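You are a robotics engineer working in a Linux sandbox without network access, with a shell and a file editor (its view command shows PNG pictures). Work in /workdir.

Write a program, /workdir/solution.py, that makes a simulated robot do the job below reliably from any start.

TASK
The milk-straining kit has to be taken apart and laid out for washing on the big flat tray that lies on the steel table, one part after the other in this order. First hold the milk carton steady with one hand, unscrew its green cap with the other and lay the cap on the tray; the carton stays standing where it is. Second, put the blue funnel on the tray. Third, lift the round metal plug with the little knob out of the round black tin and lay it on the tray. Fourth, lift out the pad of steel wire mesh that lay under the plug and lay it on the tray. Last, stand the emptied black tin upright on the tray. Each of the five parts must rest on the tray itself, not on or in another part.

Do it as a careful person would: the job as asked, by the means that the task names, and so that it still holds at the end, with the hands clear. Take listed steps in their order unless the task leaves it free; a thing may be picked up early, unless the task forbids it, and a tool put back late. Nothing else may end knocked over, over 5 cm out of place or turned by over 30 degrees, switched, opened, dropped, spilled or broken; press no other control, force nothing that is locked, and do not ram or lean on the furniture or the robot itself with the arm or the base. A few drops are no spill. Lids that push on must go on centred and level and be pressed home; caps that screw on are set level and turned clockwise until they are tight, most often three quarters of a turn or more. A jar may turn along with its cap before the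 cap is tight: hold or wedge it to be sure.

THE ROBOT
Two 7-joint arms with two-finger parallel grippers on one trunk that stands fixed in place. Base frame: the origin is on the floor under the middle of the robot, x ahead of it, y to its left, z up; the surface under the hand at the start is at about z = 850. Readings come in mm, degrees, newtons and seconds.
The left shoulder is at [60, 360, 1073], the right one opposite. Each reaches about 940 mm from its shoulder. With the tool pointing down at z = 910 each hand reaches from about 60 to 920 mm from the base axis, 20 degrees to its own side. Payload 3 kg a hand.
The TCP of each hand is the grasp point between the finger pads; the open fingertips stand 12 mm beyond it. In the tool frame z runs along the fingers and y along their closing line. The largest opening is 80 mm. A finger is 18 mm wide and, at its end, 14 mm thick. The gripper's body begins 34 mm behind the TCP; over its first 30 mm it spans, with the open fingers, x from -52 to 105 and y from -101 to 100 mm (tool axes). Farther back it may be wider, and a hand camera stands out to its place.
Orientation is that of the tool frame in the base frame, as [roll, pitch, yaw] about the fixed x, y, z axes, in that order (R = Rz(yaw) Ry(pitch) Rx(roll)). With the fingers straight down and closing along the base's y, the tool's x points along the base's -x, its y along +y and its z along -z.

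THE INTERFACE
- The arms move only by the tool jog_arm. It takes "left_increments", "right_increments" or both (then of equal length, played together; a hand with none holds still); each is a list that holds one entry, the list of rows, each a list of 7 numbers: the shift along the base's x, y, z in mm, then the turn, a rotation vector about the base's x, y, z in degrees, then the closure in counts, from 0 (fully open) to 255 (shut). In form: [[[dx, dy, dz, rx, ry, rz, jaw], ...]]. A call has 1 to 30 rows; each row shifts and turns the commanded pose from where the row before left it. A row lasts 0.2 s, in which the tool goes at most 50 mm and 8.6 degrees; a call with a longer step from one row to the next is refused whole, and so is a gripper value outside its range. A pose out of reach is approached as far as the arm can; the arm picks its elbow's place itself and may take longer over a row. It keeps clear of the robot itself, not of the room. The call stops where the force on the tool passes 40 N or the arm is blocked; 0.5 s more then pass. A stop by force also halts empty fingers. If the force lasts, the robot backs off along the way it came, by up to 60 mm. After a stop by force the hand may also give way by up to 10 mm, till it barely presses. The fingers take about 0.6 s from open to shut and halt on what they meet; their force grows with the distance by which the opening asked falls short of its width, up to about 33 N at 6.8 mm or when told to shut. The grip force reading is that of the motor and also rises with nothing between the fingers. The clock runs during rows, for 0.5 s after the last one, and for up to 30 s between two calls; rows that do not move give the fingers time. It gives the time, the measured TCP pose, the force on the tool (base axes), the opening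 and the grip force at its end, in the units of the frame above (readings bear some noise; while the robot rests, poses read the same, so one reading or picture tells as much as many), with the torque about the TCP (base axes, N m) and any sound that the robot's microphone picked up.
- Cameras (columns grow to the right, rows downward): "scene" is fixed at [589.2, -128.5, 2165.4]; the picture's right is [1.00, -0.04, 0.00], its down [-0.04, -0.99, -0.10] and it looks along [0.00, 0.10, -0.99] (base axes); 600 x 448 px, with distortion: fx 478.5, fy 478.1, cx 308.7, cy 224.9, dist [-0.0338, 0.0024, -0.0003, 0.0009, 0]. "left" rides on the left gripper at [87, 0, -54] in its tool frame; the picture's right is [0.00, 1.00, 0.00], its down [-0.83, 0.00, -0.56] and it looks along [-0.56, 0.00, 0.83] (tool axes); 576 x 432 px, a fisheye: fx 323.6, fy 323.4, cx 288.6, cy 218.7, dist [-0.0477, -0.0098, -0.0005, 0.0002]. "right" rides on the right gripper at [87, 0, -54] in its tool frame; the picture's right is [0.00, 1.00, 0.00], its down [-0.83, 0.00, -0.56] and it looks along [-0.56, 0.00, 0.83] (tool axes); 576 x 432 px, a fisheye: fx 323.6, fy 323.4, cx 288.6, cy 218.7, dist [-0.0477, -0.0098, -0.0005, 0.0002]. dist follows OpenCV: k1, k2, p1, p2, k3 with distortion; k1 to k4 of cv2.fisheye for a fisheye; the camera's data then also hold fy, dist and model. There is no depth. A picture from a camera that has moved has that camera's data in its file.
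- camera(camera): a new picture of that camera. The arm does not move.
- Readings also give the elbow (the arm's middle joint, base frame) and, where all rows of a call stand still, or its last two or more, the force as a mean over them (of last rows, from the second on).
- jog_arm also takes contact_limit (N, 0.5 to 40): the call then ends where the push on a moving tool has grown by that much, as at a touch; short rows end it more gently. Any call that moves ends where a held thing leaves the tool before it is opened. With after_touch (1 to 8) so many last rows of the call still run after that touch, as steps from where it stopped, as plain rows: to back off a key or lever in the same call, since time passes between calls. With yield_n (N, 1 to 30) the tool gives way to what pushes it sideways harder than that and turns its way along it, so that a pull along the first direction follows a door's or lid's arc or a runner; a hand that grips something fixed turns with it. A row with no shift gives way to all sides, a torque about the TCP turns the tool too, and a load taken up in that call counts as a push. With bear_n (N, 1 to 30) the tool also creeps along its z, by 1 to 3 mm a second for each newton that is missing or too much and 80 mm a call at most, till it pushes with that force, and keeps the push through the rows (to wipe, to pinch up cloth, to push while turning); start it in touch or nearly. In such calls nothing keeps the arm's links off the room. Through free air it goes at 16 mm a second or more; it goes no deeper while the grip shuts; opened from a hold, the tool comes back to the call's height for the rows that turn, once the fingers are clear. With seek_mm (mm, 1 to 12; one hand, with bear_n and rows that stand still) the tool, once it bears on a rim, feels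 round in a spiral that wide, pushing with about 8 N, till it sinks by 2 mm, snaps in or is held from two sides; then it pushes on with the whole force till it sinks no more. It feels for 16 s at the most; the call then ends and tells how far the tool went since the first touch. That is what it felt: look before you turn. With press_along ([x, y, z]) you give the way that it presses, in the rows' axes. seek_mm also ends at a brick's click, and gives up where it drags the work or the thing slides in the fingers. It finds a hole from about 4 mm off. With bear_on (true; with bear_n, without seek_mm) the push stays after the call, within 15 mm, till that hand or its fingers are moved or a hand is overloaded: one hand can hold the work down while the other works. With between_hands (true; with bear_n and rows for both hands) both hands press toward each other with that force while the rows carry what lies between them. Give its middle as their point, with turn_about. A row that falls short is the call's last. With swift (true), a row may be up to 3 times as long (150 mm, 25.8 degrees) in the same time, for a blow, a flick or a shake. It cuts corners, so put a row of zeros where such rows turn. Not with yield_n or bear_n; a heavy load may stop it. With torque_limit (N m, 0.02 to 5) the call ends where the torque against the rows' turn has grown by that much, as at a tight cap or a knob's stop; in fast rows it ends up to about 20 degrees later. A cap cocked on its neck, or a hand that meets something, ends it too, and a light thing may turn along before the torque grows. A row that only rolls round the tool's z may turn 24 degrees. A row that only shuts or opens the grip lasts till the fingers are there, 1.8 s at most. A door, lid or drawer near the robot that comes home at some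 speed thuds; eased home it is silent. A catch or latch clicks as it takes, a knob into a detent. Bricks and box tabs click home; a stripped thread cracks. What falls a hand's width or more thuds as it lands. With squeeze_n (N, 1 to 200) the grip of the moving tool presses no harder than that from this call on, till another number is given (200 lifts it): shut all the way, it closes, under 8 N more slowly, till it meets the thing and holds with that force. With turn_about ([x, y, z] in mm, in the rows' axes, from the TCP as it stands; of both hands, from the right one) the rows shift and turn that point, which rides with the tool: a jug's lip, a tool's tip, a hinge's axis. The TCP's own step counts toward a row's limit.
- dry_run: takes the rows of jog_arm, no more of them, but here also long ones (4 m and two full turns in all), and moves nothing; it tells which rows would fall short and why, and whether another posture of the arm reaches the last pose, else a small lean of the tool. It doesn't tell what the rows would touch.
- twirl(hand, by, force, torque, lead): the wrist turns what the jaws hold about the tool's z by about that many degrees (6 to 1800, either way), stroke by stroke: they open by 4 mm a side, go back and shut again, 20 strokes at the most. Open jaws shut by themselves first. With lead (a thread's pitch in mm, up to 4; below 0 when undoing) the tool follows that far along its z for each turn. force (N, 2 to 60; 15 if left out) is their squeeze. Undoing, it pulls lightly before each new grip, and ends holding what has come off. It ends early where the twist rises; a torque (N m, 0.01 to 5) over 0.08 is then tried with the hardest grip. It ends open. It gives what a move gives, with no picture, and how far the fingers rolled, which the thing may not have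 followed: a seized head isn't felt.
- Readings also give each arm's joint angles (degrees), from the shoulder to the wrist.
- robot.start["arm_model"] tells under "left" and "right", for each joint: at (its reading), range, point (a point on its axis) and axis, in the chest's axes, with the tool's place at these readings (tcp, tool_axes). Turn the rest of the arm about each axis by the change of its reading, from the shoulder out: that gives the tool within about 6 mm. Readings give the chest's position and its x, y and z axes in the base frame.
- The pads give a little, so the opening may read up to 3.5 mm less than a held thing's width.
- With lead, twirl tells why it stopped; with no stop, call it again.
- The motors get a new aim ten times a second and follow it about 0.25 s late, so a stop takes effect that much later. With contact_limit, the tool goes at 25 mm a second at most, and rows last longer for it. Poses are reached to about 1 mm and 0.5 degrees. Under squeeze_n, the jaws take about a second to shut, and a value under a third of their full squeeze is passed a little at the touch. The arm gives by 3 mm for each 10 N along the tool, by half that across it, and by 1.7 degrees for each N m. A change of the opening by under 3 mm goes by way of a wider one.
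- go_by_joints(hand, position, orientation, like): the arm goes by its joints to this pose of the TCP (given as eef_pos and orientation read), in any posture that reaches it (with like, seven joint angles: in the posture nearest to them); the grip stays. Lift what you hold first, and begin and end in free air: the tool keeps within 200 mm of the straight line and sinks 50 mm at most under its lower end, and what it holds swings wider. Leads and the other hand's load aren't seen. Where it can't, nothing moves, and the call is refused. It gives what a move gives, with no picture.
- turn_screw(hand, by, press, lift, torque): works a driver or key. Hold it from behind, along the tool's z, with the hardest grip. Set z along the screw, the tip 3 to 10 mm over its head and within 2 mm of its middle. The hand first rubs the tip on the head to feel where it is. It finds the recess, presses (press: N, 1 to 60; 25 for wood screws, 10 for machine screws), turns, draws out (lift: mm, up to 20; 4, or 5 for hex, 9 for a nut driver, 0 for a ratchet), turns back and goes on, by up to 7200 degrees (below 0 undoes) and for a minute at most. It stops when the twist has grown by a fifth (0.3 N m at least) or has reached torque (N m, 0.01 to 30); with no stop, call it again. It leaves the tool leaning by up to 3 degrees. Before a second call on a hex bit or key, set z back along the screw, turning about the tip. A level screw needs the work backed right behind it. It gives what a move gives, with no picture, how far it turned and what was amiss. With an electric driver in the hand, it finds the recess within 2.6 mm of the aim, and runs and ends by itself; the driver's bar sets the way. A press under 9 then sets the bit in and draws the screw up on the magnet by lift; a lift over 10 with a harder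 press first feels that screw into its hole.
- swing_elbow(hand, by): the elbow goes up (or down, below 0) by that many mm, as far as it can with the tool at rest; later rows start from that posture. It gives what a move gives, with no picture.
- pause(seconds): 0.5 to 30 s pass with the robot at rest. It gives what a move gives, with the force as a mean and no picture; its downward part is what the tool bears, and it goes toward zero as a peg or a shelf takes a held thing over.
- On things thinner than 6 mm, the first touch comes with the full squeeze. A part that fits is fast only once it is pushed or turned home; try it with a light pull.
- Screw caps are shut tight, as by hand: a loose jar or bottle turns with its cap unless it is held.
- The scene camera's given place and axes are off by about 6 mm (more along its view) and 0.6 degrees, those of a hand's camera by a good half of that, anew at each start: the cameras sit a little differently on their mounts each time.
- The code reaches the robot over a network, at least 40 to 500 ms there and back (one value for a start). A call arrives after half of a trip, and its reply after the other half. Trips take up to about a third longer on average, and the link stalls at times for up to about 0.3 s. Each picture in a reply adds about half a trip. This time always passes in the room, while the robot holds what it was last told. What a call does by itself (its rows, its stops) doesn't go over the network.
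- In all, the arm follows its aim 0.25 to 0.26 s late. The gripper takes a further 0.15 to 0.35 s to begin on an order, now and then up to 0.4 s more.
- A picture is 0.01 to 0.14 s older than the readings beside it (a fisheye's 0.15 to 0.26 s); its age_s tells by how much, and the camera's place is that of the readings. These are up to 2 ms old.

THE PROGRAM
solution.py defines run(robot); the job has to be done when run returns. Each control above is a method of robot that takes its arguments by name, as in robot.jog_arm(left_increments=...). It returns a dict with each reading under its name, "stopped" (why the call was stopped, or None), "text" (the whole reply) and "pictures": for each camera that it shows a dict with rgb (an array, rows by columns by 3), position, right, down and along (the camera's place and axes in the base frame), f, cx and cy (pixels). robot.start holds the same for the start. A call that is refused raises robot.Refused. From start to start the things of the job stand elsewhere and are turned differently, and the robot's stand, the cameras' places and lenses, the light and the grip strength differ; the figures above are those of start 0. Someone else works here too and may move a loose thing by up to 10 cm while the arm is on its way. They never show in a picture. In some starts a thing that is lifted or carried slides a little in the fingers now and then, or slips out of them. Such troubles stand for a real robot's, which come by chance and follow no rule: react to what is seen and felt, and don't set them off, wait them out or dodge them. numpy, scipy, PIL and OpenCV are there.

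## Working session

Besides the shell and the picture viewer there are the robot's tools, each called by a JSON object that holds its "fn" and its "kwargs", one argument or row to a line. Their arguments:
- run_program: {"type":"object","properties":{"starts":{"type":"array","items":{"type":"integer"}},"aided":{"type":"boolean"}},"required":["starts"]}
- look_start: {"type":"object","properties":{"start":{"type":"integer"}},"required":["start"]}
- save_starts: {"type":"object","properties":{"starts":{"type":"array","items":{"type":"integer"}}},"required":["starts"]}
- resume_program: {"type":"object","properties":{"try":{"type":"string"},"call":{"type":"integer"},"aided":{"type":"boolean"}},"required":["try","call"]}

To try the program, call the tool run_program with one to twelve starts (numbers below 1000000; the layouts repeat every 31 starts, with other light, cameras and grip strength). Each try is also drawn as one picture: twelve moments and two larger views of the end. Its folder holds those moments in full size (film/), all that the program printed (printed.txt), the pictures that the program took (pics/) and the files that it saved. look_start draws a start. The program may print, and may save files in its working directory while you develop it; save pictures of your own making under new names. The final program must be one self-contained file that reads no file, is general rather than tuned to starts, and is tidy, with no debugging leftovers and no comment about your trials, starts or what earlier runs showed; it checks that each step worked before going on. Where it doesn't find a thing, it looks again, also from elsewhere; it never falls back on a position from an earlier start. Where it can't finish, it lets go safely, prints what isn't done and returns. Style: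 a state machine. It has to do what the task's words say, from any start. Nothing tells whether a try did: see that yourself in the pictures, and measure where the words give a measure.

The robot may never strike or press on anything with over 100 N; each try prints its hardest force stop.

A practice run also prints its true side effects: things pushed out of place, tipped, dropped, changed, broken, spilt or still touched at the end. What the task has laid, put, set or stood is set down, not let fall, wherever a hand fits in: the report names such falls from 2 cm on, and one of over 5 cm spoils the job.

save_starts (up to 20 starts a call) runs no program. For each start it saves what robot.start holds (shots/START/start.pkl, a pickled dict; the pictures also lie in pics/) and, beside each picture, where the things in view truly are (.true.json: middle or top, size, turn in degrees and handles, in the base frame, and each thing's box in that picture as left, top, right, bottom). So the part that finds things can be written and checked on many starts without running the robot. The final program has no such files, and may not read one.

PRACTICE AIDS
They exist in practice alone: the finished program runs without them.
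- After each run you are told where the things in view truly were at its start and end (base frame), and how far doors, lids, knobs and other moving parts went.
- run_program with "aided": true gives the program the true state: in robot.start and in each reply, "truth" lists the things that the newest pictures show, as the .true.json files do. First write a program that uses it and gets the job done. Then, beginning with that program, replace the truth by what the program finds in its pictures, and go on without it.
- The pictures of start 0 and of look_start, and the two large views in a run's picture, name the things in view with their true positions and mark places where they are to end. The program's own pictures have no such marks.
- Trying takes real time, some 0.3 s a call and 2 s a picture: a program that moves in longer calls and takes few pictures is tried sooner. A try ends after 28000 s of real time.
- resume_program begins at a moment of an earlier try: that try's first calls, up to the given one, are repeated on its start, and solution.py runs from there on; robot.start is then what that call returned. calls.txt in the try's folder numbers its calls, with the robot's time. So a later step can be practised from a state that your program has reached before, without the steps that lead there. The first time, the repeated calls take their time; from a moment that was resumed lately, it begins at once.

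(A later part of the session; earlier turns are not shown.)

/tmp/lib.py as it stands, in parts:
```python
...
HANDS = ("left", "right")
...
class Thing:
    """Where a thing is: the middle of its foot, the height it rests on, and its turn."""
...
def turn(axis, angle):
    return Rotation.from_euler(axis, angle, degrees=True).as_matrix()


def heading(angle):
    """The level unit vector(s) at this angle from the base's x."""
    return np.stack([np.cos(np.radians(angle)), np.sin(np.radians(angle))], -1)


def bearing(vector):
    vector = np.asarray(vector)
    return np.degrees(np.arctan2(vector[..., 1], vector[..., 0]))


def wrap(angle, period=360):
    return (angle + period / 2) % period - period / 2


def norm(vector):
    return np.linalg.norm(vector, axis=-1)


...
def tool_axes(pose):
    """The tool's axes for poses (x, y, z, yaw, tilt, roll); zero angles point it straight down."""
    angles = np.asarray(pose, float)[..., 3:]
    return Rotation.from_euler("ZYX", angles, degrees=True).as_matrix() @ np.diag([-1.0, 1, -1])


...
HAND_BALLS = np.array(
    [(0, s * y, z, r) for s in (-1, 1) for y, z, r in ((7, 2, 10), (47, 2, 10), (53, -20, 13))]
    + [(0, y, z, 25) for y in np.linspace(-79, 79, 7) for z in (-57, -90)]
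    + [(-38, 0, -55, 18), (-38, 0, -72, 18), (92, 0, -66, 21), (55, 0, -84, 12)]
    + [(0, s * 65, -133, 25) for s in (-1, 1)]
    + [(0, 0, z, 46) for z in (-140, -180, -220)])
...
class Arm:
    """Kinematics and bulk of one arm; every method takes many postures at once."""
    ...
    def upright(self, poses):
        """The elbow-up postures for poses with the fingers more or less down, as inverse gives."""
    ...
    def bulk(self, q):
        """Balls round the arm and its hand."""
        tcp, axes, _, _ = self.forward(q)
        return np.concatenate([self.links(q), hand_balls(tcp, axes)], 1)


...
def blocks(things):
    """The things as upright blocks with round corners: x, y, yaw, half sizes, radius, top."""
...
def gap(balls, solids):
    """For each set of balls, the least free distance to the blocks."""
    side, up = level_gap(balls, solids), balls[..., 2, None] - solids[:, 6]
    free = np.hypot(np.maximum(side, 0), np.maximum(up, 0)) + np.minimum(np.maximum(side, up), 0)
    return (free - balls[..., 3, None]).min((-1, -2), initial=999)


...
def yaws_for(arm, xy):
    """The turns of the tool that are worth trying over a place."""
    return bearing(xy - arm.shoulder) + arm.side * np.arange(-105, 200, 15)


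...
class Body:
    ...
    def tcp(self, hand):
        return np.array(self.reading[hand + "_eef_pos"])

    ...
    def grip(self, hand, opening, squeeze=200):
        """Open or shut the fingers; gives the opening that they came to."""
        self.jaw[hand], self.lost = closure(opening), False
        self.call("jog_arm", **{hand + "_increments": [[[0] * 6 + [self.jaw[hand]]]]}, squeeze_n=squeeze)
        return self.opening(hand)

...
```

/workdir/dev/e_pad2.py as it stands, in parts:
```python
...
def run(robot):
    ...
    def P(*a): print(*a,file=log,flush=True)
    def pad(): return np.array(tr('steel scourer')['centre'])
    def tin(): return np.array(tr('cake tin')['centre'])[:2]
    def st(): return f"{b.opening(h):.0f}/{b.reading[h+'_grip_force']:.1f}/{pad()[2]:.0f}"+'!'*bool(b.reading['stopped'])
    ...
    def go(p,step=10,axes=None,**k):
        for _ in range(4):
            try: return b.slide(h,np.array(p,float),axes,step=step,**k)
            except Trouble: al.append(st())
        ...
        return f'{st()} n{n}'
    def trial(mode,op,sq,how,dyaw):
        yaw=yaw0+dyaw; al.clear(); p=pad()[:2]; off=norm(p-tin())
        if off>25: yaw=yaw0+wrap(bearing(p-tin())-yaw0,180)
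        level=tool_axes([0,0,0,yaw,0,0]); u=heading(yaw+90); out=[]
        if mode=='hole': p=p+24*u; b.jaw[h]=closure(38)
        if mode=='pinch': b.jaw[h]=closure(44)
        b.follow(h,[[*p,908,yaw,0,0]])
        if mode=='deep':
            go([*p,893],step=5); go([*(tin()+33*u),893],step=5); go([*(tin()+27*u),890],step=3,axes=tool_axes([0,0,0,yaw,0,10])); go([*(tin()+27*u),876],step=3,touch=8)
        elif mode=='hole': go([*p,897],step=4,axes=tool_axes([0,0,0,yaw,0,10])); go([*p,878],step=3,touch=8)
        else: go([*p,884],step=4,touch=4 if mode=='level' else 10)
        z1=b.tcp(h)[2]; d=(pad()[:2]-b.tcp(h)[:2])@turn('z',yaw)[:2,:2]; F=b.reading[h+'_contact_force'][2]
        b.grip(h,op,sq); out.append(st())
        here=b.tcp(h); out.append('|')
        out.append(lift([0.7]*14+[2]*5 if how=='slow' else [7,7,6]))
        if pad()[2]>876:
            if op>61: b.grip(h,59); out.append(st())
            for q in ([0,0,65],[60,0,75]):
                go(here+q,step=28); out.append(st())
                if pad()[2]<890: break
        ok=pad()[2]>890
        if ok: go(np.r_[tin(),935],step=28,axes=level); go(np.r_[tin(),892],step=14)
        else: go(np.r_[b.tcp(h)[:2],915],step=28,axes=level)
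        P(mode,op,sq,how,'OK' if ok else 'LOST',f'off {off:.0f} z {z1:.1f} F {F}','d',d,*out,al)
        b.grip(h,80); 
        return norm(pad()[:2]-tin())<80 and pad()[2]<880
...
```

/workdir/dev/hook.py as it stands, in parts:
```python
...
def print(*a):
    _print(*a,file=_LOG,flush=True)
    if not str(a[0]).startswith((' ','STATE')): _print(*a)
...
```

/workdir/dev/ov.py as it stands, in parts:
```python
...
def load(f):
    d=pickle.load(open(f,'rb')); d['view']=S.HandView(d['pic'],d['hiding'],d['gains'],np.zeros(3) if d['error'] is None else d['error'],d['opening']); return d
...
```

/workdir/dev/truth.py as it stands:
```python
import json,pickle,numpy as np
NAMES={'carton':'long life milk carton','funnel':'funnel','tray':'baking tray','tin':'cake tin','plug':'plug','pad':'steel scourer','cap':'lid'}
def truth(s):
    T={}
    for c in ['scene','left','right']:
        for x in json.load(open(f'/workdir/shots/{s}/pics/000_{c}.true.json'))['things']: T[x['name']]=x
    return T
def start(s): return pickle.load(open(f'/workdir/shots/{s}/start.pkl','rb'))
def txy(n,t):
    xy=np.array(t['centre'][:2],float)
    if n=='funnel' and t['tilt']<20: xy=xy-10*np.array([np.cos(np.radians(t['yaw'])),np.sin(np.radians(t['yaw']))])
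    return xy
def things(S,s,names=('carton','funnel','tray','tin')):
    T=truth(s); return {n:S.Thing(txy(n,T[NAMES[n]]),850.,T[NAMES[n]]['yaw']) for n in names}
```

```bash
cd /workdir; cat runs/019*/log.txt | awk '{print $1,$2,$3,$4,$5}' | sort | uniq -c; cut -c1-150 runs/019_start{8,14}/log.txt
```

```text
      6 deep 0 200 fast LOST
      5 deep 0 200 fast OK
      7 deep 60 200 slow LOST
      6 deep 60 200 slow OK
     11 hole 0 10 fast LOST
      6 level 60 200 slow LOST
      7 level 60 200 slow OK
     13 level 63 200 slow LOST
     11 pinch 0 10 fast LOST
level 60 200 slow OK off 0 z 884.4 F -0.3 d [ 0.1 -0.1] 61/3.5/872 | 60/2.5/892 n0 60/3.0/938 60/2.8/947 []
level 63 200 slow LOST off 0 z 884.1 F 1.8 d [-0.  -0.4] 63/2.8/872 | 63/2.4/891 n0 59/0.2/871! 59/0.0/871 []
deep 60 200 slow OK off 5 z 877.2 F -0.2 d [-1.  -1.4] 61/2.9/872 | 61/1.6/891 n0 61/2.3/938 61/1.7/947 []
hole 0 10 fast LOST off 4 z 899.0 F 3.8 d [ -0.8 -10.7] 0/2.0/869 | 0/1.9/871 n0 []
pinch 0 10 fast LOST off 14 z 895.0 F 5.0 d [ 1.5 -0.3] 0/9.5/869 | 0/9.3/871 n0 ['44/0.2/868!']
deep 0 200 fast OK off 15 z 876.9 F 2.3 d [ 0.7 -0.1] 38/31.3/876 | 37/30.4/889 n0 37/30.4/940 37/31.3/950 []
level 60 200 slow OK off 7 z 889.6 F -0.4 d [-0.1 -0.9] 61/3.3/871 | 60/1.8/892 n0 60/1.7/937 60/1.6/947 []
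level 63 200 slow LOST off 1 z 885.1 F 0.0 d [-0.7  0.4] 64/3.0/871 | 63/1.7/891 n0 59/0.1/871! 59/0.1/871 []
deep 60 200 slow OK off 2 z 877.7 F 1.8 d [ 2.4 -2.2] 61/3.6/872 | 60/1.6/892 n0 60/1.8/936 60/1.7/948 []
level 60 200 slow LOST off 1 z 883.9 F 1.2 d [-1.   0.1] 57/20.3/873 | 60/0.2/871 n1 []
level 63 200 slow LOST off 1 z 884.3 F 1.0 d [ 0.8 -0.3] 63/0.5/872! | 63/1.4/890 n0 57/4.1/891! 59/0.1/871 []
deep 60 200 slow LOST off 1 z 877.3 F 1.2 d [ 4.1 -1.9] 59/6.7/872 | 60/0.1/871 n1 []
hole 0 10 fast LOST off 32 z 897.8 F 5.3 d [  0.4 -22. ] 0/26.2/868 | 0/25.3/871 n0 []
pinch 0 10 fast LOST off 34 z 894.8 F 3.2 d [2.  0.6] 0/3.1/869 | 0/3.2/871 n0 ['44/0.1/868!']
deep 0 200 fast LOST off 33 z 877.2 F 0.5 d [-28.9  -6.7] 0/24.0/871 | 0/23.2/871 n0 []
level 60 200 slow LOST off 57 z 890.9 F -0.3 d [-0.3 -1.4] 63/0.1/871! | 60/0.0/871 n0 []
level 63 200 slow LOST off 57 z 890.9 F 0.8 d [-0.4  1. ] 66/0.0/871! | 63/0.2/871 n0 []
deep 60 200 slow LOST off 57 z 877.4 F 0.4 d [ 55.2 -23.3] 60/0.1/871 | 60/0.1/871 n0 []
hole 0 10 fast LOST off 56 z 902.5 F 1.3 d [ -0.2 -22.3] 0/11.6/871 | 0/11.4/871 n0 []
pinch 0 10 fast LOST off 55 z 892.7 F 3.0 d [ 0.5 -1.7] 0/25.8/867 | 0/25.6/871 n0 ['44/0.2/868!', '44/0.5/868!', '44/0.1/868!', '44/0.1/867!']
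deep 0 200 fast LOST off 55 z 877.2 F 0.6 d [ 55.6 -22.9] 0/23.2/871 | 0/23.4/871 n0 []
level 60 200 slow LOST off 55 z 891.0 F 0.7 d [0.4 0.2] 58/2.7/873! | 60/0.1/871 n0 []
level 63 200 slow LOST off 55 z 890.7 F 0.1 d [-0.2 -0. ] 61/25.7/873 | 63/0.0/891 n1 57/2.3/892! 59/0.2/871 []
deep 60 200 slow LOST off 56 z 877.3 F 0.9 d [ 54.9 -19.7] 60/0.1/871 | 60/0.0/871 n0 []
hole 0 10 fast LOST off 54 z 901.2 F 1.6 d [  0.4 -20.2] 0/9.2/871 | 0/8.3/871 n0 []
pinch 0 10 fast LOST off 54 z 896.0 F 3.4 d [-1.   1.2] 0/10.1/869 | 0/10.2/871 n0 ['44/0.4/869!']
deep 0 200 fast LOST off 54 z 877.4 F 2.5 d [-52.  -23.3] 0/19.3/871 | 0/19.3/871 n0 []
```

```bash
cd /workdir; grep -h "^deep 0" runs/019*/log.txt | cut -c1-170; grep -h "^deep 60" runs/019*/log.txt | cut -c1-150;  grep -h "^level 60" runs/019*/log.txt | cut -c1-150
```

```text
deep 0 200 fast LOST off 42 z 877.0 F -0.3 d [ 40.7 -19.2] 0/33.3/871 | 0/33.1/871 n0 []
deep 0 200 fast OK off 21 z 877.2 F -0.1 d [1.6 0.6] 45/15.1/874! | 35/40.2/889 n0 35/40.4/936 35/40.3/946 []
deep 0 200 fast OK off 28 z 877.2 F -0.4 d [23.7 -4.6] 32/41.0/877 | 32/40.6/892 n0 32/40.1/940 32/40.2/951 []
deep 0 200 fast LOST off 33 z 877.2 F 0.5 d [-28.9  -6.7] 0/24.0/871 | 0/23.2/871 n0 []
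deep 0 200 fast LOST off 55 z 877.2 F 0.6 d [ 55.6 -22.9] 0/23.2/871 | 0/23.4/871 n0 []
deep 0 200 fast LOST off 54 z 877.4 F 2.5 d [-52.  -23.3] 0/19.3/871 | 0/19.3/871 n0 []
deep 0 200 fast LOST off 42 z 877.4 F 0.0 d [ 36.5 -15.1] 0/22.0/871 | 0/22.4/871 n0 []
deep 0 200 fast OK off 18 z 877.5 F 0.9 d [-2.8 -0.3] 42/24.5/875 | 36/27.0/887 n0 36/27.0/935 36/26.2/945 []
deep 0 200 fast LOST off 30 z 877.1 F 3.1 d [-26.5  -6.5] 0/21.4/871! | 0/22.0/871 n1 []
deep 0 200 fast OK off 31 z 877.1 F 0.5 d [25.  -5.7] 43/24.1/872 | 37/25.0/893 n0 37/24.5/938 37/24.2/947 []
deep 0 200 fast OK off 15 z 876.9 F 2.3 d [ 0.7 -0.1] 38/31.3/876 | 37/30.4/889 n0 37/30.4/940 37/31.3/950 []
deep 60 200 slow LOST off 29 z 877.2 F 2.0 d [24.5 -5.4] 60/0.8/872 | 60/0.0/871 n0 []
deep 60 200 slow OK off 1 z 877.4 F 0.3 d [ 0.4 -0.7] 60/2.3/872! | 60/2.8/892 n0 60/2.9/935 60/2.6/946 []
deep 60 200 slow OK off 1 z 877.4 F -0.2 d [-4.4 -2.1] 53/10.7/873! | 60/1.7/892 n0 60/2.6/937 60/2.1/946 []
deep 60 200 slow LOST off 1 z 877.3 F 1.2 d [ 4.1 -1.9] 59/6.7/872 | 60/0.1/871 n1 []
deep 60 200 slow LOST off 57 z 877.4 F 0.4 d [ 55.2 -23.3] 60/0.1/871 | 60/0.1/871 n0 []
deep 60 200 slow LOST off 56 z 877.3 F 0.9 d [ 54.9 -19.7] 60/0.1/871 | 60/0.0/871 n0 []
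deep 60 200 slow LOST off 27 z 877.6 F 0.4 d [25.2 -3.2] 60/0.7/871 | 60/0.0/871 n0 []
deep 60 200 slow OK off 3 z 878.0 F 0.6 d [-0.8  0.7] 60/6.5/872 | 60/3.0/890 n3 60/3.1/932 60/2.7/945 []
deep 60 200 slow OK off 1 z 877.6 F -0.6 d [-3.4 -0.3] 62/2.9/871! | 60/2.1/888 n0 60/2.5/933 60/1.8/943 []
deep 60 200 slow LOST off 11 z 877.1 F 2.5 d [-1.  -0.7] 59/7.0/872 | 60/0.3/871 n1 []
deep 60 200 slow LOST off 1 z 876.9 F 3.2 d [-1.5 -0.2] 60/0.0/871! | 60/0.1/871 n3 []
deep 60 200 slow OK off 5 z 877.2 F -0.2 d [-1.  -1.4] 61/2.9/872 | 61/1.6/891 n0 61/2.3/938 61/1.7/947 []
deep 60 200 slow OK off 2 z 877.7 F 1.8 d [ 2.4 -2.2] 61/3.6/872 | 60/1.6/892 n0 60/1.8/936 60/1.7/948 []
level 60 200 slow LOST off 1 z 900.4 F 0.9 d [  0.6 -29. ] 60/0.1/871 | 60/0.0/871 n0 []
level 60 200 slow OK off 48 z 890.8 F 0.9 d [-0.7  0.3] 60/0.1/871! | 60/1.5/891 n0 60/1.9/936 61/2.2/948 []
level 60 200 slow OK off 9 z 888.2 F -0.1 d [ 0.4 -0.6] 58/3.6/874! | 60/0.5/886 n0 60/0.9/930 60/0.3/942 []
level 60 200 slow LOST off 1 z 883.9 F 1.2 d [-1.   0.1] 57/20.3/873 | 60/0.2/871 n1 []
level 60 200 slow LOST off 57 z 890.9 F -0.3 d [-0.3 -1.4] 63/0.1/871! | 60/0.0/871 n0 []
level 60 200 slow LOST off 55 z 891.0 F 0.7 d [0.4 0.2] 58/2.7/873! | 60/0.1/871 n0 []
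level 60 200 slow LOST off 1 z 884.0 F 0.3 d [ 0.1 -0.5] 61/2.9/872 | 61/2.9/890 n0 61/1.9/939 60/0.0/871 ['60/0.0/871!']
level 60 200 slow OK off 58 z 890.6 F 1.5 d [-1.8  4.1] 61/2.9/873 | 60/1.8/892 n1 60/2.2/939 60/2.1/948 ['80/0.1/871!']
level 60 200 slow OK off 2 z 884.8 F -0.9 d [ 0.2 -0.2] 74/0.2/871! | 60/0.7/884 n2 60/1.2/929 60/1.2/938 []
level 60 200 slow LOST off 10 z 891.2 F -0.2 d [-0.6  0.1] 60/0.4/871! | 60/0.1/871 n0 []
level 60 200 slow OK off 56 z 890.7 F 0.7 d [-0.4 -1. ] 60/2.9/873 | 60/1.6/893 n1 60/1.9/937 60/1.9/947 []
level 60 200 slow OK off 0 z 884.4 F -0.3 d [ 0.1 -0.1] 61/3.5/872 | 60/2.5/892 n0 60/3.0/938 60/2.8/947 []
level 60 200 slow OK off 7 z 889.6 F -0.4 d [-0.1 -0.9] 61/3.3/871 | 60/1.8/892 n0 60/1.7/937 60/1.6/947 []
```

```bash
cd /workdir; python3 - <<'P'
s=open('dev/e_pad2.py').read()
a=s.index('    def trial(')
s=s[:a]+'''    def trial(mode,op,sq,dyaw):
        yaw=yaw0+dyaw; al.clear(); p=pad()[:2]; off=norm(p-tin())
        if off>30: yaw=yaw0+wrap(bearing(p-tin())-yaw0,180); mode='wall'
        if mode=='deep' and off>8: mode='high'
        level=tool_axes([0,0,0,yaw,0,0]); u=heading(yaw+90); out=[]
        go([*p,912],step=20,axes=level)
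        if mode=='deep':
            go([*p,894],step=5); go([*(p+33*u),894],step=5); go([*(p+27*u),891],step=3,axes=tool_axes([0,0,0,yaw,0,10])); go([*(p+27*u),876],step=3,touch=8)
        else: go([*p,884 if mode=='level' else 891],step=4,touch=4)
        z1=b.tcp(h)[2]; d=(pad()[:2]-b.tcp(h)[:2])@turn('z',yaw)[:2,:2]; F=b.reading[h+'_contact_force'][2]
        b.grip(h,op,sq); out.append(st())
        here=b.tcp(h); out.append('|')
        go(here+[0,0,25],step=10); out.append(st())
        if pad()[2]>876:
            for q in ([0,0,65],[60,0,75]):
                go(here+q,step=28); out.append(st())
                if pad()[2]<890: break
        ok=pad()[2]>890; rel=b.tcp(h)-pad()
        if ok: go(np.r_[tin()+rel[:2],935],step=28,axes=level); go(np.r_[tin()+rel[:2],893],step=14)
        else: go(np.r_[b.tcp(h)[:2],915],step=28,axes=level)
        b.grip(h,80); go(b.tcp(h)+[0,0,20])
        P(mode,op,sq,'OK' if ok else 'LOST',f'off {off:.0f} z {z1:.1f} F {F}','d',d,*out,al,'rel',rel,'then',pad()-np.r_[tin(),0])
        return norm(pad()[:2]-tin())<80 and pad()[2]<880
    for dy in (0,25,-25,50):
        for a in (('level',0,200),('high',0,200),('deep',0,200),('level',0,20)):
            if not trial(*a,dy): return
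'''
open('dev/e_pad2.py','w').write(s)
P
cat /tmp/lib.py dev/e_pad2.py > solution.py
```

```text
(no output)
```

{"fn": "run_program", "kwargs": {
  "starts": [9,12,14,16,18],
  "aided": true
}}

```text
start 9: the program ran to its end; ended at 285 s after 167 calls; force stops 2, the hardest at 40 N; side effects: none; picture: runs/020_start9/film.png
truly, at the start (base frame, mm): long life milk carton middle [377.0, 9.0, 951.0], turned 146.0 degrees; funnel middle [379.0, -221.0, 912.0], turned 18.0 degrees; baking tray middle [832.0, -128.0, 860.0], turned 11.0 degrees; plug middle [370.0, 200.0, 902.0], turned -90.0 degrees; steel scourer middle [370.0, 200.0, 871.0], turned -90.0 degrees; cake tin middle [370.0, 200.0, 887.0], turned -90.0 degrees; lid middle [377.0, 9.0, 1051.0], turned 146.0 degrees; pastry brush middle [620.0, 350.0, 855.0], turned -78.0 degrees
truly, at the end (base frame, mm): long life milk carton middle [377.0, 9.0, 951.0], turned 146.0 degrees; funnel middle [379.0, -221.0, 912.0], turned 18.0 degrees; baking tray middle [832.0, -128.0, 860.0], turned 12.0 degrees; plug middle [628.0, -72.0, 867.0], turned -85.0 degrees; steel scourer middle [393.0, 187.0, 871.0], turned -67.0 degrees; cake tin middle [371.0, 199.0, 887.0], turned -90.0 degrees; lid middle [377.0, 9.0, 1051.0], turned 146.0 degrees; pastry brush middle [620.0, 350.0, 855.0], turned -78.0 degrees; deep steel basin middle [452.0, -540.0, 889.0], turned -90.0 degrees

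start 12: the program ran to its end; ended at 271 s after 160 calls; force stops 7, the hardest at 45 N; side effects: none; picture: runs/020_start12/film.png
truly, at the start (base frame, mm): long life milk carton middle [532.0, 97.0, 951.0], turned -82.0 degrees; funnel middle [311.0, -266.0, 912.0], turned -16.0 degrees; baking tray middle [912.0, -59.0, 860.0], turned 98.0 degrees; plug middle [370.0, 250.0, 902.0], turned -90.0 degrees; steel scourer middle [370.0, 250.0, 871.0], turned -90.0 degrees; cake tin middle [370.0, 250.0, 887.0], turned -90.0 degrees; lid middle [532.0, 97.0, 1051.0], turned -82.0 degrees; pastry brush middle [620.0, 400.0, 855.0], turned -78.0 degrees; deep steel basin middle [452.0, -490.0, 889.0], turned -90.0 degrees
truly, at the end (base frame, mm): long life milk carton middle [532.0, 97.0, 951.0], turned -82.0 degrees; funnel middle [311.0, -266.0, 912.0], turned -16.0 degrees; baking tray middle [912.0, -59.0, 860.0], turned 98.0 degrees; plug middle [775.0, 131.0, 867.0], turned -82.0 degrees; steel scourer middle [392.0, 197.0, 871.0], turned -79.0 degrees; cake tin middle [380.0, 242.0, 887.0], turned -91.0 degrees; lid middle [532.0, 97.0, 1051.0], turned -82.0 degrees; pastry brush middle [620.0, 400.0, 855.0], turned -78.0 degrees; deep steel basin middle [452.0, -490.0, 889.0], turned -90.0 degrees

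start 14: the program ran to its end; ended at 290 s after 175 calls; force stops 0; side effects: none; picture: runs/020_start14/film.png
truly, at the start (base frame, mm): long life milk carton middle [523.0, 14.0, 951.0], turned 158.0 degrees; funnel middle [462.0, -213.0, 912.0], turned 63.0 degrees; baking tray middle [800.0, -60.0, 860.0], turned -90.0 degrees; plug middle [420.0, 200.0, 902.0], turned -90.0 degrees; steel scourer middle [420.0, 200.0, 871.0], turned -90.0 degrees; cake tin middle [420.0, 200.0, 887.0], turned -90.0 degrees; lid middle [523.0, 14.0, 1051.0], turned 158.0 degrees; pastry brush middle [670.0, 350.0, 855.0], turned -78.0 degrees
truly, at the end (base frame, mm): long life milk carton middle [523.0, 14.0, 951.0], turned 158.0 degrees; funnel middle [462.0, -213.0, 912.0], turned 63.0 degrees; baking tray middle [800.0, -60.0, 860.0], turned -90.0 degrees; plug middle [718.0, 131.0, 867.0], turned -86.0 degrees; steel scourer middle [419.0, 200.0, 871.0], turned -105.0 degrees; cake tin middle [420.0, 200.0, 887.0], turned -90.0 degrees; lid middle [523.0, 14.0, 1051.0], turned 158.0 degrees; pastry brush middle [670.0, 350.0, 855.0], turned -78.0 degrees; deep steel basin middle [502.0, -539.0, 889.0], turned -90.0 degrees

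start 16: the program ran to its end; ended at 325 s after 163 calls; force stops 1, the hardest at 40 N; side effects: none; picture: runs/020_start16/film.png
truly, at the start (base frame, mm): long life milk carton middle [371.0, -72.0, 951.0], turned 156.0 degrees; funnel middle [497.0, -225.0, 912.0], turned 96.0 degrees; baking tray middle [838.0, -128.0, 860.0], turned 92.0 degrees; plug middle [370.0, 250.0, 902.0], turned -90.0 degrees; steel scourer middle [370.0, 250.0, 871.0], turned -90.0 degrees; cake tin middle [370.0, 250.0, 887.0], turned -90.0 degrees; lid middle [371.0, -72.0, 1051.0], turned 156.0 degrees; pastry brush middle [620.0, 400.0, 855.0], turned -78.0 degrees; deep steel basin middle [452.0, -490.0, 889.0], turned -90.0 degrees
truly, at the end (base frame, mm): long life milk carton middle [371.0, -72.0, 951.0], turned 156.0 degrees; funnel middle [497.0, -225.0, 912.0], turned 96.0 degrees; baking tray middle [838.0, -128.0, 860.0], turned 92.0 degrees; plug middle [737.0, 60.0, 867.0], turned -94.0 degrees; steel scourer middle [379.0, 234.0, 871.0], turned 120.0 degrees; cake tin middle [380.0, 236.0, 887.0], turned -87.0 degrees; pastry brush middle [620.0, 400.0, 855.0], turned -78.0 degrees; lid middle [371.0, -72.0, 1051.0], turned 156.0 degrees; deep steel basin middle [452.0, -490.0, 889.0], turned -90.0 degrees

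start 18: the program ran to its end; ended at 236 s after 159 calls; force stops 4, the hardest at 48 N; side effects: none; picture: runs/020_start18/film.png
truly, at the start (base frame, mm): long life milk carton middle [478.0, -136.0, 951.0], turned 135.0 degrees; funnel middle [434.0, -289.0, 912.0], turned 174.0 degrees; baking tray middle [854.0, -34.0, 860.0], turned 2.0 degrees; plug middle [420.0, 200.0, 902.0], turned -90.0 degrees; steel scourer middle [420.0, 200.0, 871.0], turned -90.0 degrees; cake tin middle [420.0, 200.0, 887.0], turned -90.0 degrees; lid middle [478.0, -136.0, 1051.0], turned 135.0 degrees; pastry brush middle [670.0, 350.0, 855.0], turned -78.0 degrees
truly, at the end (base frame, mm): long life milk carton middle [478.0, -136.0, 951.0], turned 135.0 degrees; funnel middle [434.0, -289.0, 912.0], turned 174.0 degrees; baking tray middle [854.0, -34.0, 860.0], turned 2.0 degrees; plug middle [660.0, 54.0, 867.0], turned -93.0 degrees; steel scourer middle [462.0, 137.0, 871.0], turned -59.0 degrees; cake tin middle [427.0, 179.0, 887.0], turned -91.0 degrees; lid middle [478.0, -136.0, 1051.0], turned 135.0 degrees; pastry brush middle [670.0, 350.0, 855.0], turned -78.0 degrees; deep steel basin middle [502.0, -540.0, 889.0], turned -90.0 degrees
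```

```bash
cd /workdir; cat runs/020*/log.txt | awk '{print $1,$2,$3,$4}' | sort | uniq -c; cut -c1-170 runs/020_start{14,16}/log.txt
```

```text
      5 deep 0 200 OK
     16 high 0 200 LOST
      1 high 0 200 OK
      8 level 0 20 LOST
      4 level 0 20 OK
      9 level 0 200 LOST
      5 level 0 200 OK
      8 wall 0 20 LOST
     23 wall 0 200 LOST
      1 wall 0 200 OK
level 0 200 LOST off 2 z 885.4 F -0.1 d [-0.5 -0.3] 34/30.8/871 | 0/25.7/871 ['0/25.9/871!'] rel [ 3.1 -0.1 45.7] then [  0.   2. 871.]
high 0 200 LOST off 2 z 890.5 F 0.0 d [ 0.6 -0.8] 33/25.9/871 | 0/25.4/871 ['0/26.1/871!'] rel [ 0.6  2.9 50.4] then [  0.  -1. 871.]
deep 0 200 OK off 1 z 876.8 F 0.1 d [ 0.1 -1.4] 41/24.5/875 | 36/31.4/892 36/31.2/938 36/30.7/946 [] rel [-0.4 -2.1  9.8] then [  1.  -8. 871.]
level 0 20 LOST off 8 z 890.2 F 0.5 d [-0.7 -0.9] 57/7.7/872 | 0/25.5/871 ['27/0.1/871!'] rel [-0.4 -1.9 44.1] then [  1.  -5. 871.]
level 0 200 LOST off 5 z 888.0 F -0.3 d [-0.8 -0.2] 35/26.3/871 | 0/25.6/871 ['0/25.7/871!'] rel [ 1.9  1.1 47.5] then [  1.  -5. 871.]
high 0 200 LOST off 5 z 890.9 F 0.4 d [-0.5  0.5] 32/30.3/871 | 0/25.4/871 ['0/25.9/871!'] rel [ 1.1  1.  50. ] then [  2.  -7. 871.]
deep 0 200 OK off 7 z 875.9 F 1.2 d [-0.8 -0.3] 44/24.7/872 | 39/28.3/895 39/27.9/939 39/27.6/946 [] rel [ 0.7 -0.8  4.3] then [  3.  -5. 871.]
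level 0 20 LOST off 6 z 888.2 F 0.2 d [ 0.6 -0.6] 61/9.9/873 | 49/16.4/898 0/25.9/871 ['23/0.0/871!'] rel [-1.4  2.1 80.9] then [  5.  -7. 871.]
level 0 200 LOST off 9 z 889.2 F 0.0 d [-0.3 -0.2] 47/24.1/876 | 0/25.5/871 ['0/25.5/871!'] rel [-0.2  5.  43.1] then [  6. -11. 871.]
high 0 200 LOST off 13 z 890.6 F 0.1 d [-0.7 -0.4] 34/26.1/871 | 0/24.1/871 ['0/24.6/871!'] rel [ 1.3 -4.2 49.9] then [  7.  -7. 871.]
high 0 200 LOST off 10 z 891.4 F 0.1 d [-1.  -1.2] 44/8.2/871 | 0/26.4/879 0/26.0/871 ['0/25.6/879!'] rel [ 8.8 19.1 87.1] then [ -1. -28. 871.]
level 0 20 OK off 28 z 890.4 F 1.4 d [-0.6 -1.3] 52/8.7/873 | 41/17.5/899 40/17.4/939 40/17.3/951 [] rel [ 0.3  0.  16. ] then [ -1.  -2. 871.]
level 0 200 OK off 2 z 883.9 F 2.0 d [0.5 0.1] 41/24.5/872 | 40/29.1/896 40/29.4/937 40/29.1/947 [] rel [-0.3 -0.9 11.5] then [  0.  -1. 871.]
high 0 200 LOST off 1 z 891.7 F 0.7 d [-0.5 -0.3] 32/27.6/871 | 0/24.9/871 ['0/24.3/871!'] rel [ 0.   0.1 51.1] then [  1.  -1. 871.]
deep 0 200 OK off 1 z 876.5 F 4.0 d [0.9 0.8] 47/21.3/874 | 37/30.8/894 37/30.4/938 37/30.2/947 [] rel [-0.7 -3.4  5.5] then [  5.  -8. 871.]
level 0 20 OK off 9 z 890.4 F 0.1 d [ 0.2 -0.5] 48/11.3/873 | 41/18.7/899 41/18.1/939 41/17.4/948 [] rel [-0.3 -0.4 16.5] then [ -1.   0. 871.]
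level 0 200 OK off 0 z 883.8 F 1.5 d [ 0.1 -0.4] 39/25.0/874 | 37/26.0/889 37/25.2/934 37/25.2/944 [] rel [ 1.2  0.3 17.7] then [  3.  -5. 871.]
high 0 200 LOST off 6 z 890.2 F -0.5 d [-1.6  1.4] 38/22.9/871 | 0/21.6/871 ['0/21.6/871!'] rel [ 1.7  0.3 49.2] then [  5.  -7. 871.]
high 0 200 LOST off 9 z 891.8 F -0.6 d [-0.9  1.6] 40/18.9/871 | 0/21.4/871 ['0/22.1/871!'] rel [ 3.8 -0.6 49.7] then [  5.  -8. 871.]
level 0 20 LOST off 9 z 890.8 F 0.0 d [0.3 0.6] 55/8.4/873 | 0/20.5/871 ['17/0.1/871!'] rel [ 2.3 -5.6 45.8] then [  3.  -3. 871.]
level 0 200 LOST off 4 z 886.0 F 0.3 d [-1.  -0.5] 51/22.6/874 | 17/26.2/884 0/19.2/871 ['0/19.6/871!'] rel [-18.6  17.2  79.8] then [ 21. -19. 871.]
high 0 200 LOST off 28 z 890.7 F 0.5 d [0.5 0.7] 45/22.0/875 | 0/21.9/871 ['0/22.1/871!'] rel [-0.7 -0.4 45.2] then [ 22. -20. 871.]
high 0 200 LOST off 30 z 890.9 F -0.2 d [ 0.4 -0.7] 39/18.6/871 | 0/22.0/871 ['0/21.7/871!'] rel [ 1.1 -1.  48.8] then [ 21. -20. 871.]
level 0 20 LOST off 29 z 891.2 F 1.2 d [-0.8 -1.7] 53/13.0/873 | 0/1.1/871 ['13/0.1/871!'] rel [-0.1 -0.1 45.3] then [ 20. -17. 871.]
level 0 200 OK off 26 z 890.1 F 0.2 d [-0.3 -1.9] 45/22.1/876 | 38/24.8/897 38/25.0/937 38/25.0/949 ['0/22.0/871!'] rel [-2.5  0.4 18.2] then [ 30. -52. 871.]
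wall 0 200 LOST off 60 z 897.7 F 0.2 d [-0.7  0.6] 0/20.2/870! | 0/20.2/871 [] rel [-0.7 -2.2 53.1] then [ 29. -52. 871.]
wall 0 200 OK off 60 z 891.2 F 0.9 d [0.8 1.4] 41/22.8/875 | 39/24.9/898 39/24.9/940 39/24.0/951 [] rel [-0.3  0.1 15.6] then [  2.   3. 871.]
level 0 20 LOST off 4 z 888.5 F 0.5 d [-0.5 -0.8] 59/8.4/872 | 0/21.7/871 ['22/0.0/871!'] rel [  0.1 -10.6  42.8] then [  2.  14. 871.]
level 0 200 LOST off 14 z 886.4 F 0.7 d [0.7 1.2] 48/18.3/874 | 24/28.0/884 0/20.3/871 ['0/19.8/871!'] rel [23.  -5.2 82.4] then [-21.  18. 871.]
high 0 200 LOST off 28 z 891.5 F 0.1 d [ 0.4 -0.9] 40/22.0/871 | 0/19.5/871 ['0/19.6/871!'] rel [ 0.2 -0.2 48.8] then [-20.  19. 871.]
high 0 200 LOST off 28 z 891.0 F 0.0 d [-0.1 -0.5] 40/17.6/871 | 0/22.1/871 ['80/0.1/871!', '0/22.0/871!'] rel [-3.  -0.9 48.9] then [-17.  19. 871.]
level 0 20 OK off 25 z 891.0 F 0.0 d [-0.5  0.4] 57/12.8/873 | 43/14.9/895 41/16.1/934 41/15.4/945 [] rel [-0.5  1.7 21.4] then [ -1.  -2. 871.]
```

```bash
cd /workdir; cat > /tmp/t.py <<'P'
import sys,glob; sys.path[:0]=['/tmp','/workdir/dev']
from ov import *
from lib import *
import truth as T
np.set_printoptions(precision=0,suppress=True,linewidth=170)
d=load(sorted(glob.glob('runs/014_start17/v*pad.pkl'))[-1]); th={k:Thing(*v) for k,v in d['things'].items()}; print(th)
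st=T.start(17); arms={h:Arm(st,h) for h in HANDS}
for h in HANDS:
    arm=arms[h]; yaws=yaws_for(arm,th['pad'].xy); poses=np.array([[*th['pad'].xy,869,y,0,0] for y in yaws])
    solids=blocks({n:t for n,t in th.items() if n not in('pad','tray')})
    q,sl=arm.upright(poses); B=arm.bulk(q); print(h,yaws,sl,gap(B,solids),gap(B[:,-len(HAND_BALLS):],solids),sep='\n')
print(arm.low,arm.high)
P
python3 /tmp/t.py; grep -B1 -A4 "left the tool" runs/011_start4/log.txt | cut -c1-160
```

```text
{'carton': Thing(xy=array([448.,  60.]), z=850.0, yaw=np.float64(-56.5), lying=False), 'tin': Thing(xy=array([372., 250.]), z=850.0, yaw=0.0, lying=False), 'tray': Thing(xy=array([884.,  -9.]), z=850.0, yaw=np.float64(6.5), lying=False), 'cap': Thing(xy=array([663., -83.]), z=854.0, yaw=0.0, lying=False), 'funnel': Thing(xy=array([683.,  66.]), z=854.0, yaw=0.0, lying=False), 'plug': Thing(xy=array([806., 126.]), z=854.0, yaw=0.0, lying=False), 'pad': Thing(xy=array([524., 190.]), z=850.0, yaw=0.0, lying=False)}
left
[  85.   70.   55.   40.   25.   10.   -5.  -20.  -35.  -50.  -65.  -80.  -95. -110. -125. -140. -155. -170. -185. -200. -215.]
[14. 29. 35. 35. 35. 35. 35. 35. 35. 35. 35. 35. 35. 35. 35. 35. 35. 35. 35. 29. 14.]
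[-24. -24. -24. -24.  -9. -11. -11. -11. -11. -11.  -6. -24. -24. -24. -24. -24.  -9.   1.   1.   1.   3.]
[-24. -24. -24. -24.  -9. -11. -11. -11. -11. -11.  -6. -24. -24. -24. -24. -24.  -9.  11.   6.   4.   5.]
right
[-55. -40. -25. -10.   5.  20.  35.  50.  65.  80.  95. 110. 125. 140. 155. 170. 185. 200. 215. 230. 245.]
[14. 29. 44. 55. 55. 55. 55. 55. 55. 55. 55. 55. 55. 55. 55. 55. 55. 55. 44. 29. 14.]
[-20. -20. -20. -20. -20. -20. -21. -24. -24. -24. -24. -20. -20. -20. -20. -20. -20. -20. -21. -24. -24.]
[-11. -11. -11. -11. -11.  -8. -21. -24. -24. -24. -24. -12.   8.   4.   4.   5.   9.  -2. -21. -24. -24.]
[-164.  -99. -164.    6. -164.  -33. -209.] [164.  99. 164. 174. 164. 179. 119.]
   TRUTH moved pad [370.0, 200.0, 871.0] -> [365.0, 202.0, 871.0] yaw -85.0 tilt 0
  70 t=190.3 jog17 l [546.4 161.7 969.8] F [ 1.4 -1.3 -0.7] w 0.0 24.3 q [ -87  -11  109  130   14   48 -206] stopped in row 10 (left hand): the held thing left
place (plug): the part slipped from the left hand
STATE recover plug cpu 8
  71 t=191.9 jog1 l [544.3 162.7 970.2] F [0.2 0.2 0.1] w 29.8 0.0 q [ -87  -11  109  130   14   48 -206]  
  72 t=193.6 jog5 l [ 544.7  163.1 1031.2] F [-0.4 -0.6  0.2] w 29.8 0.0 q [ -80    7  103  126   -8   56 -190]  
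```

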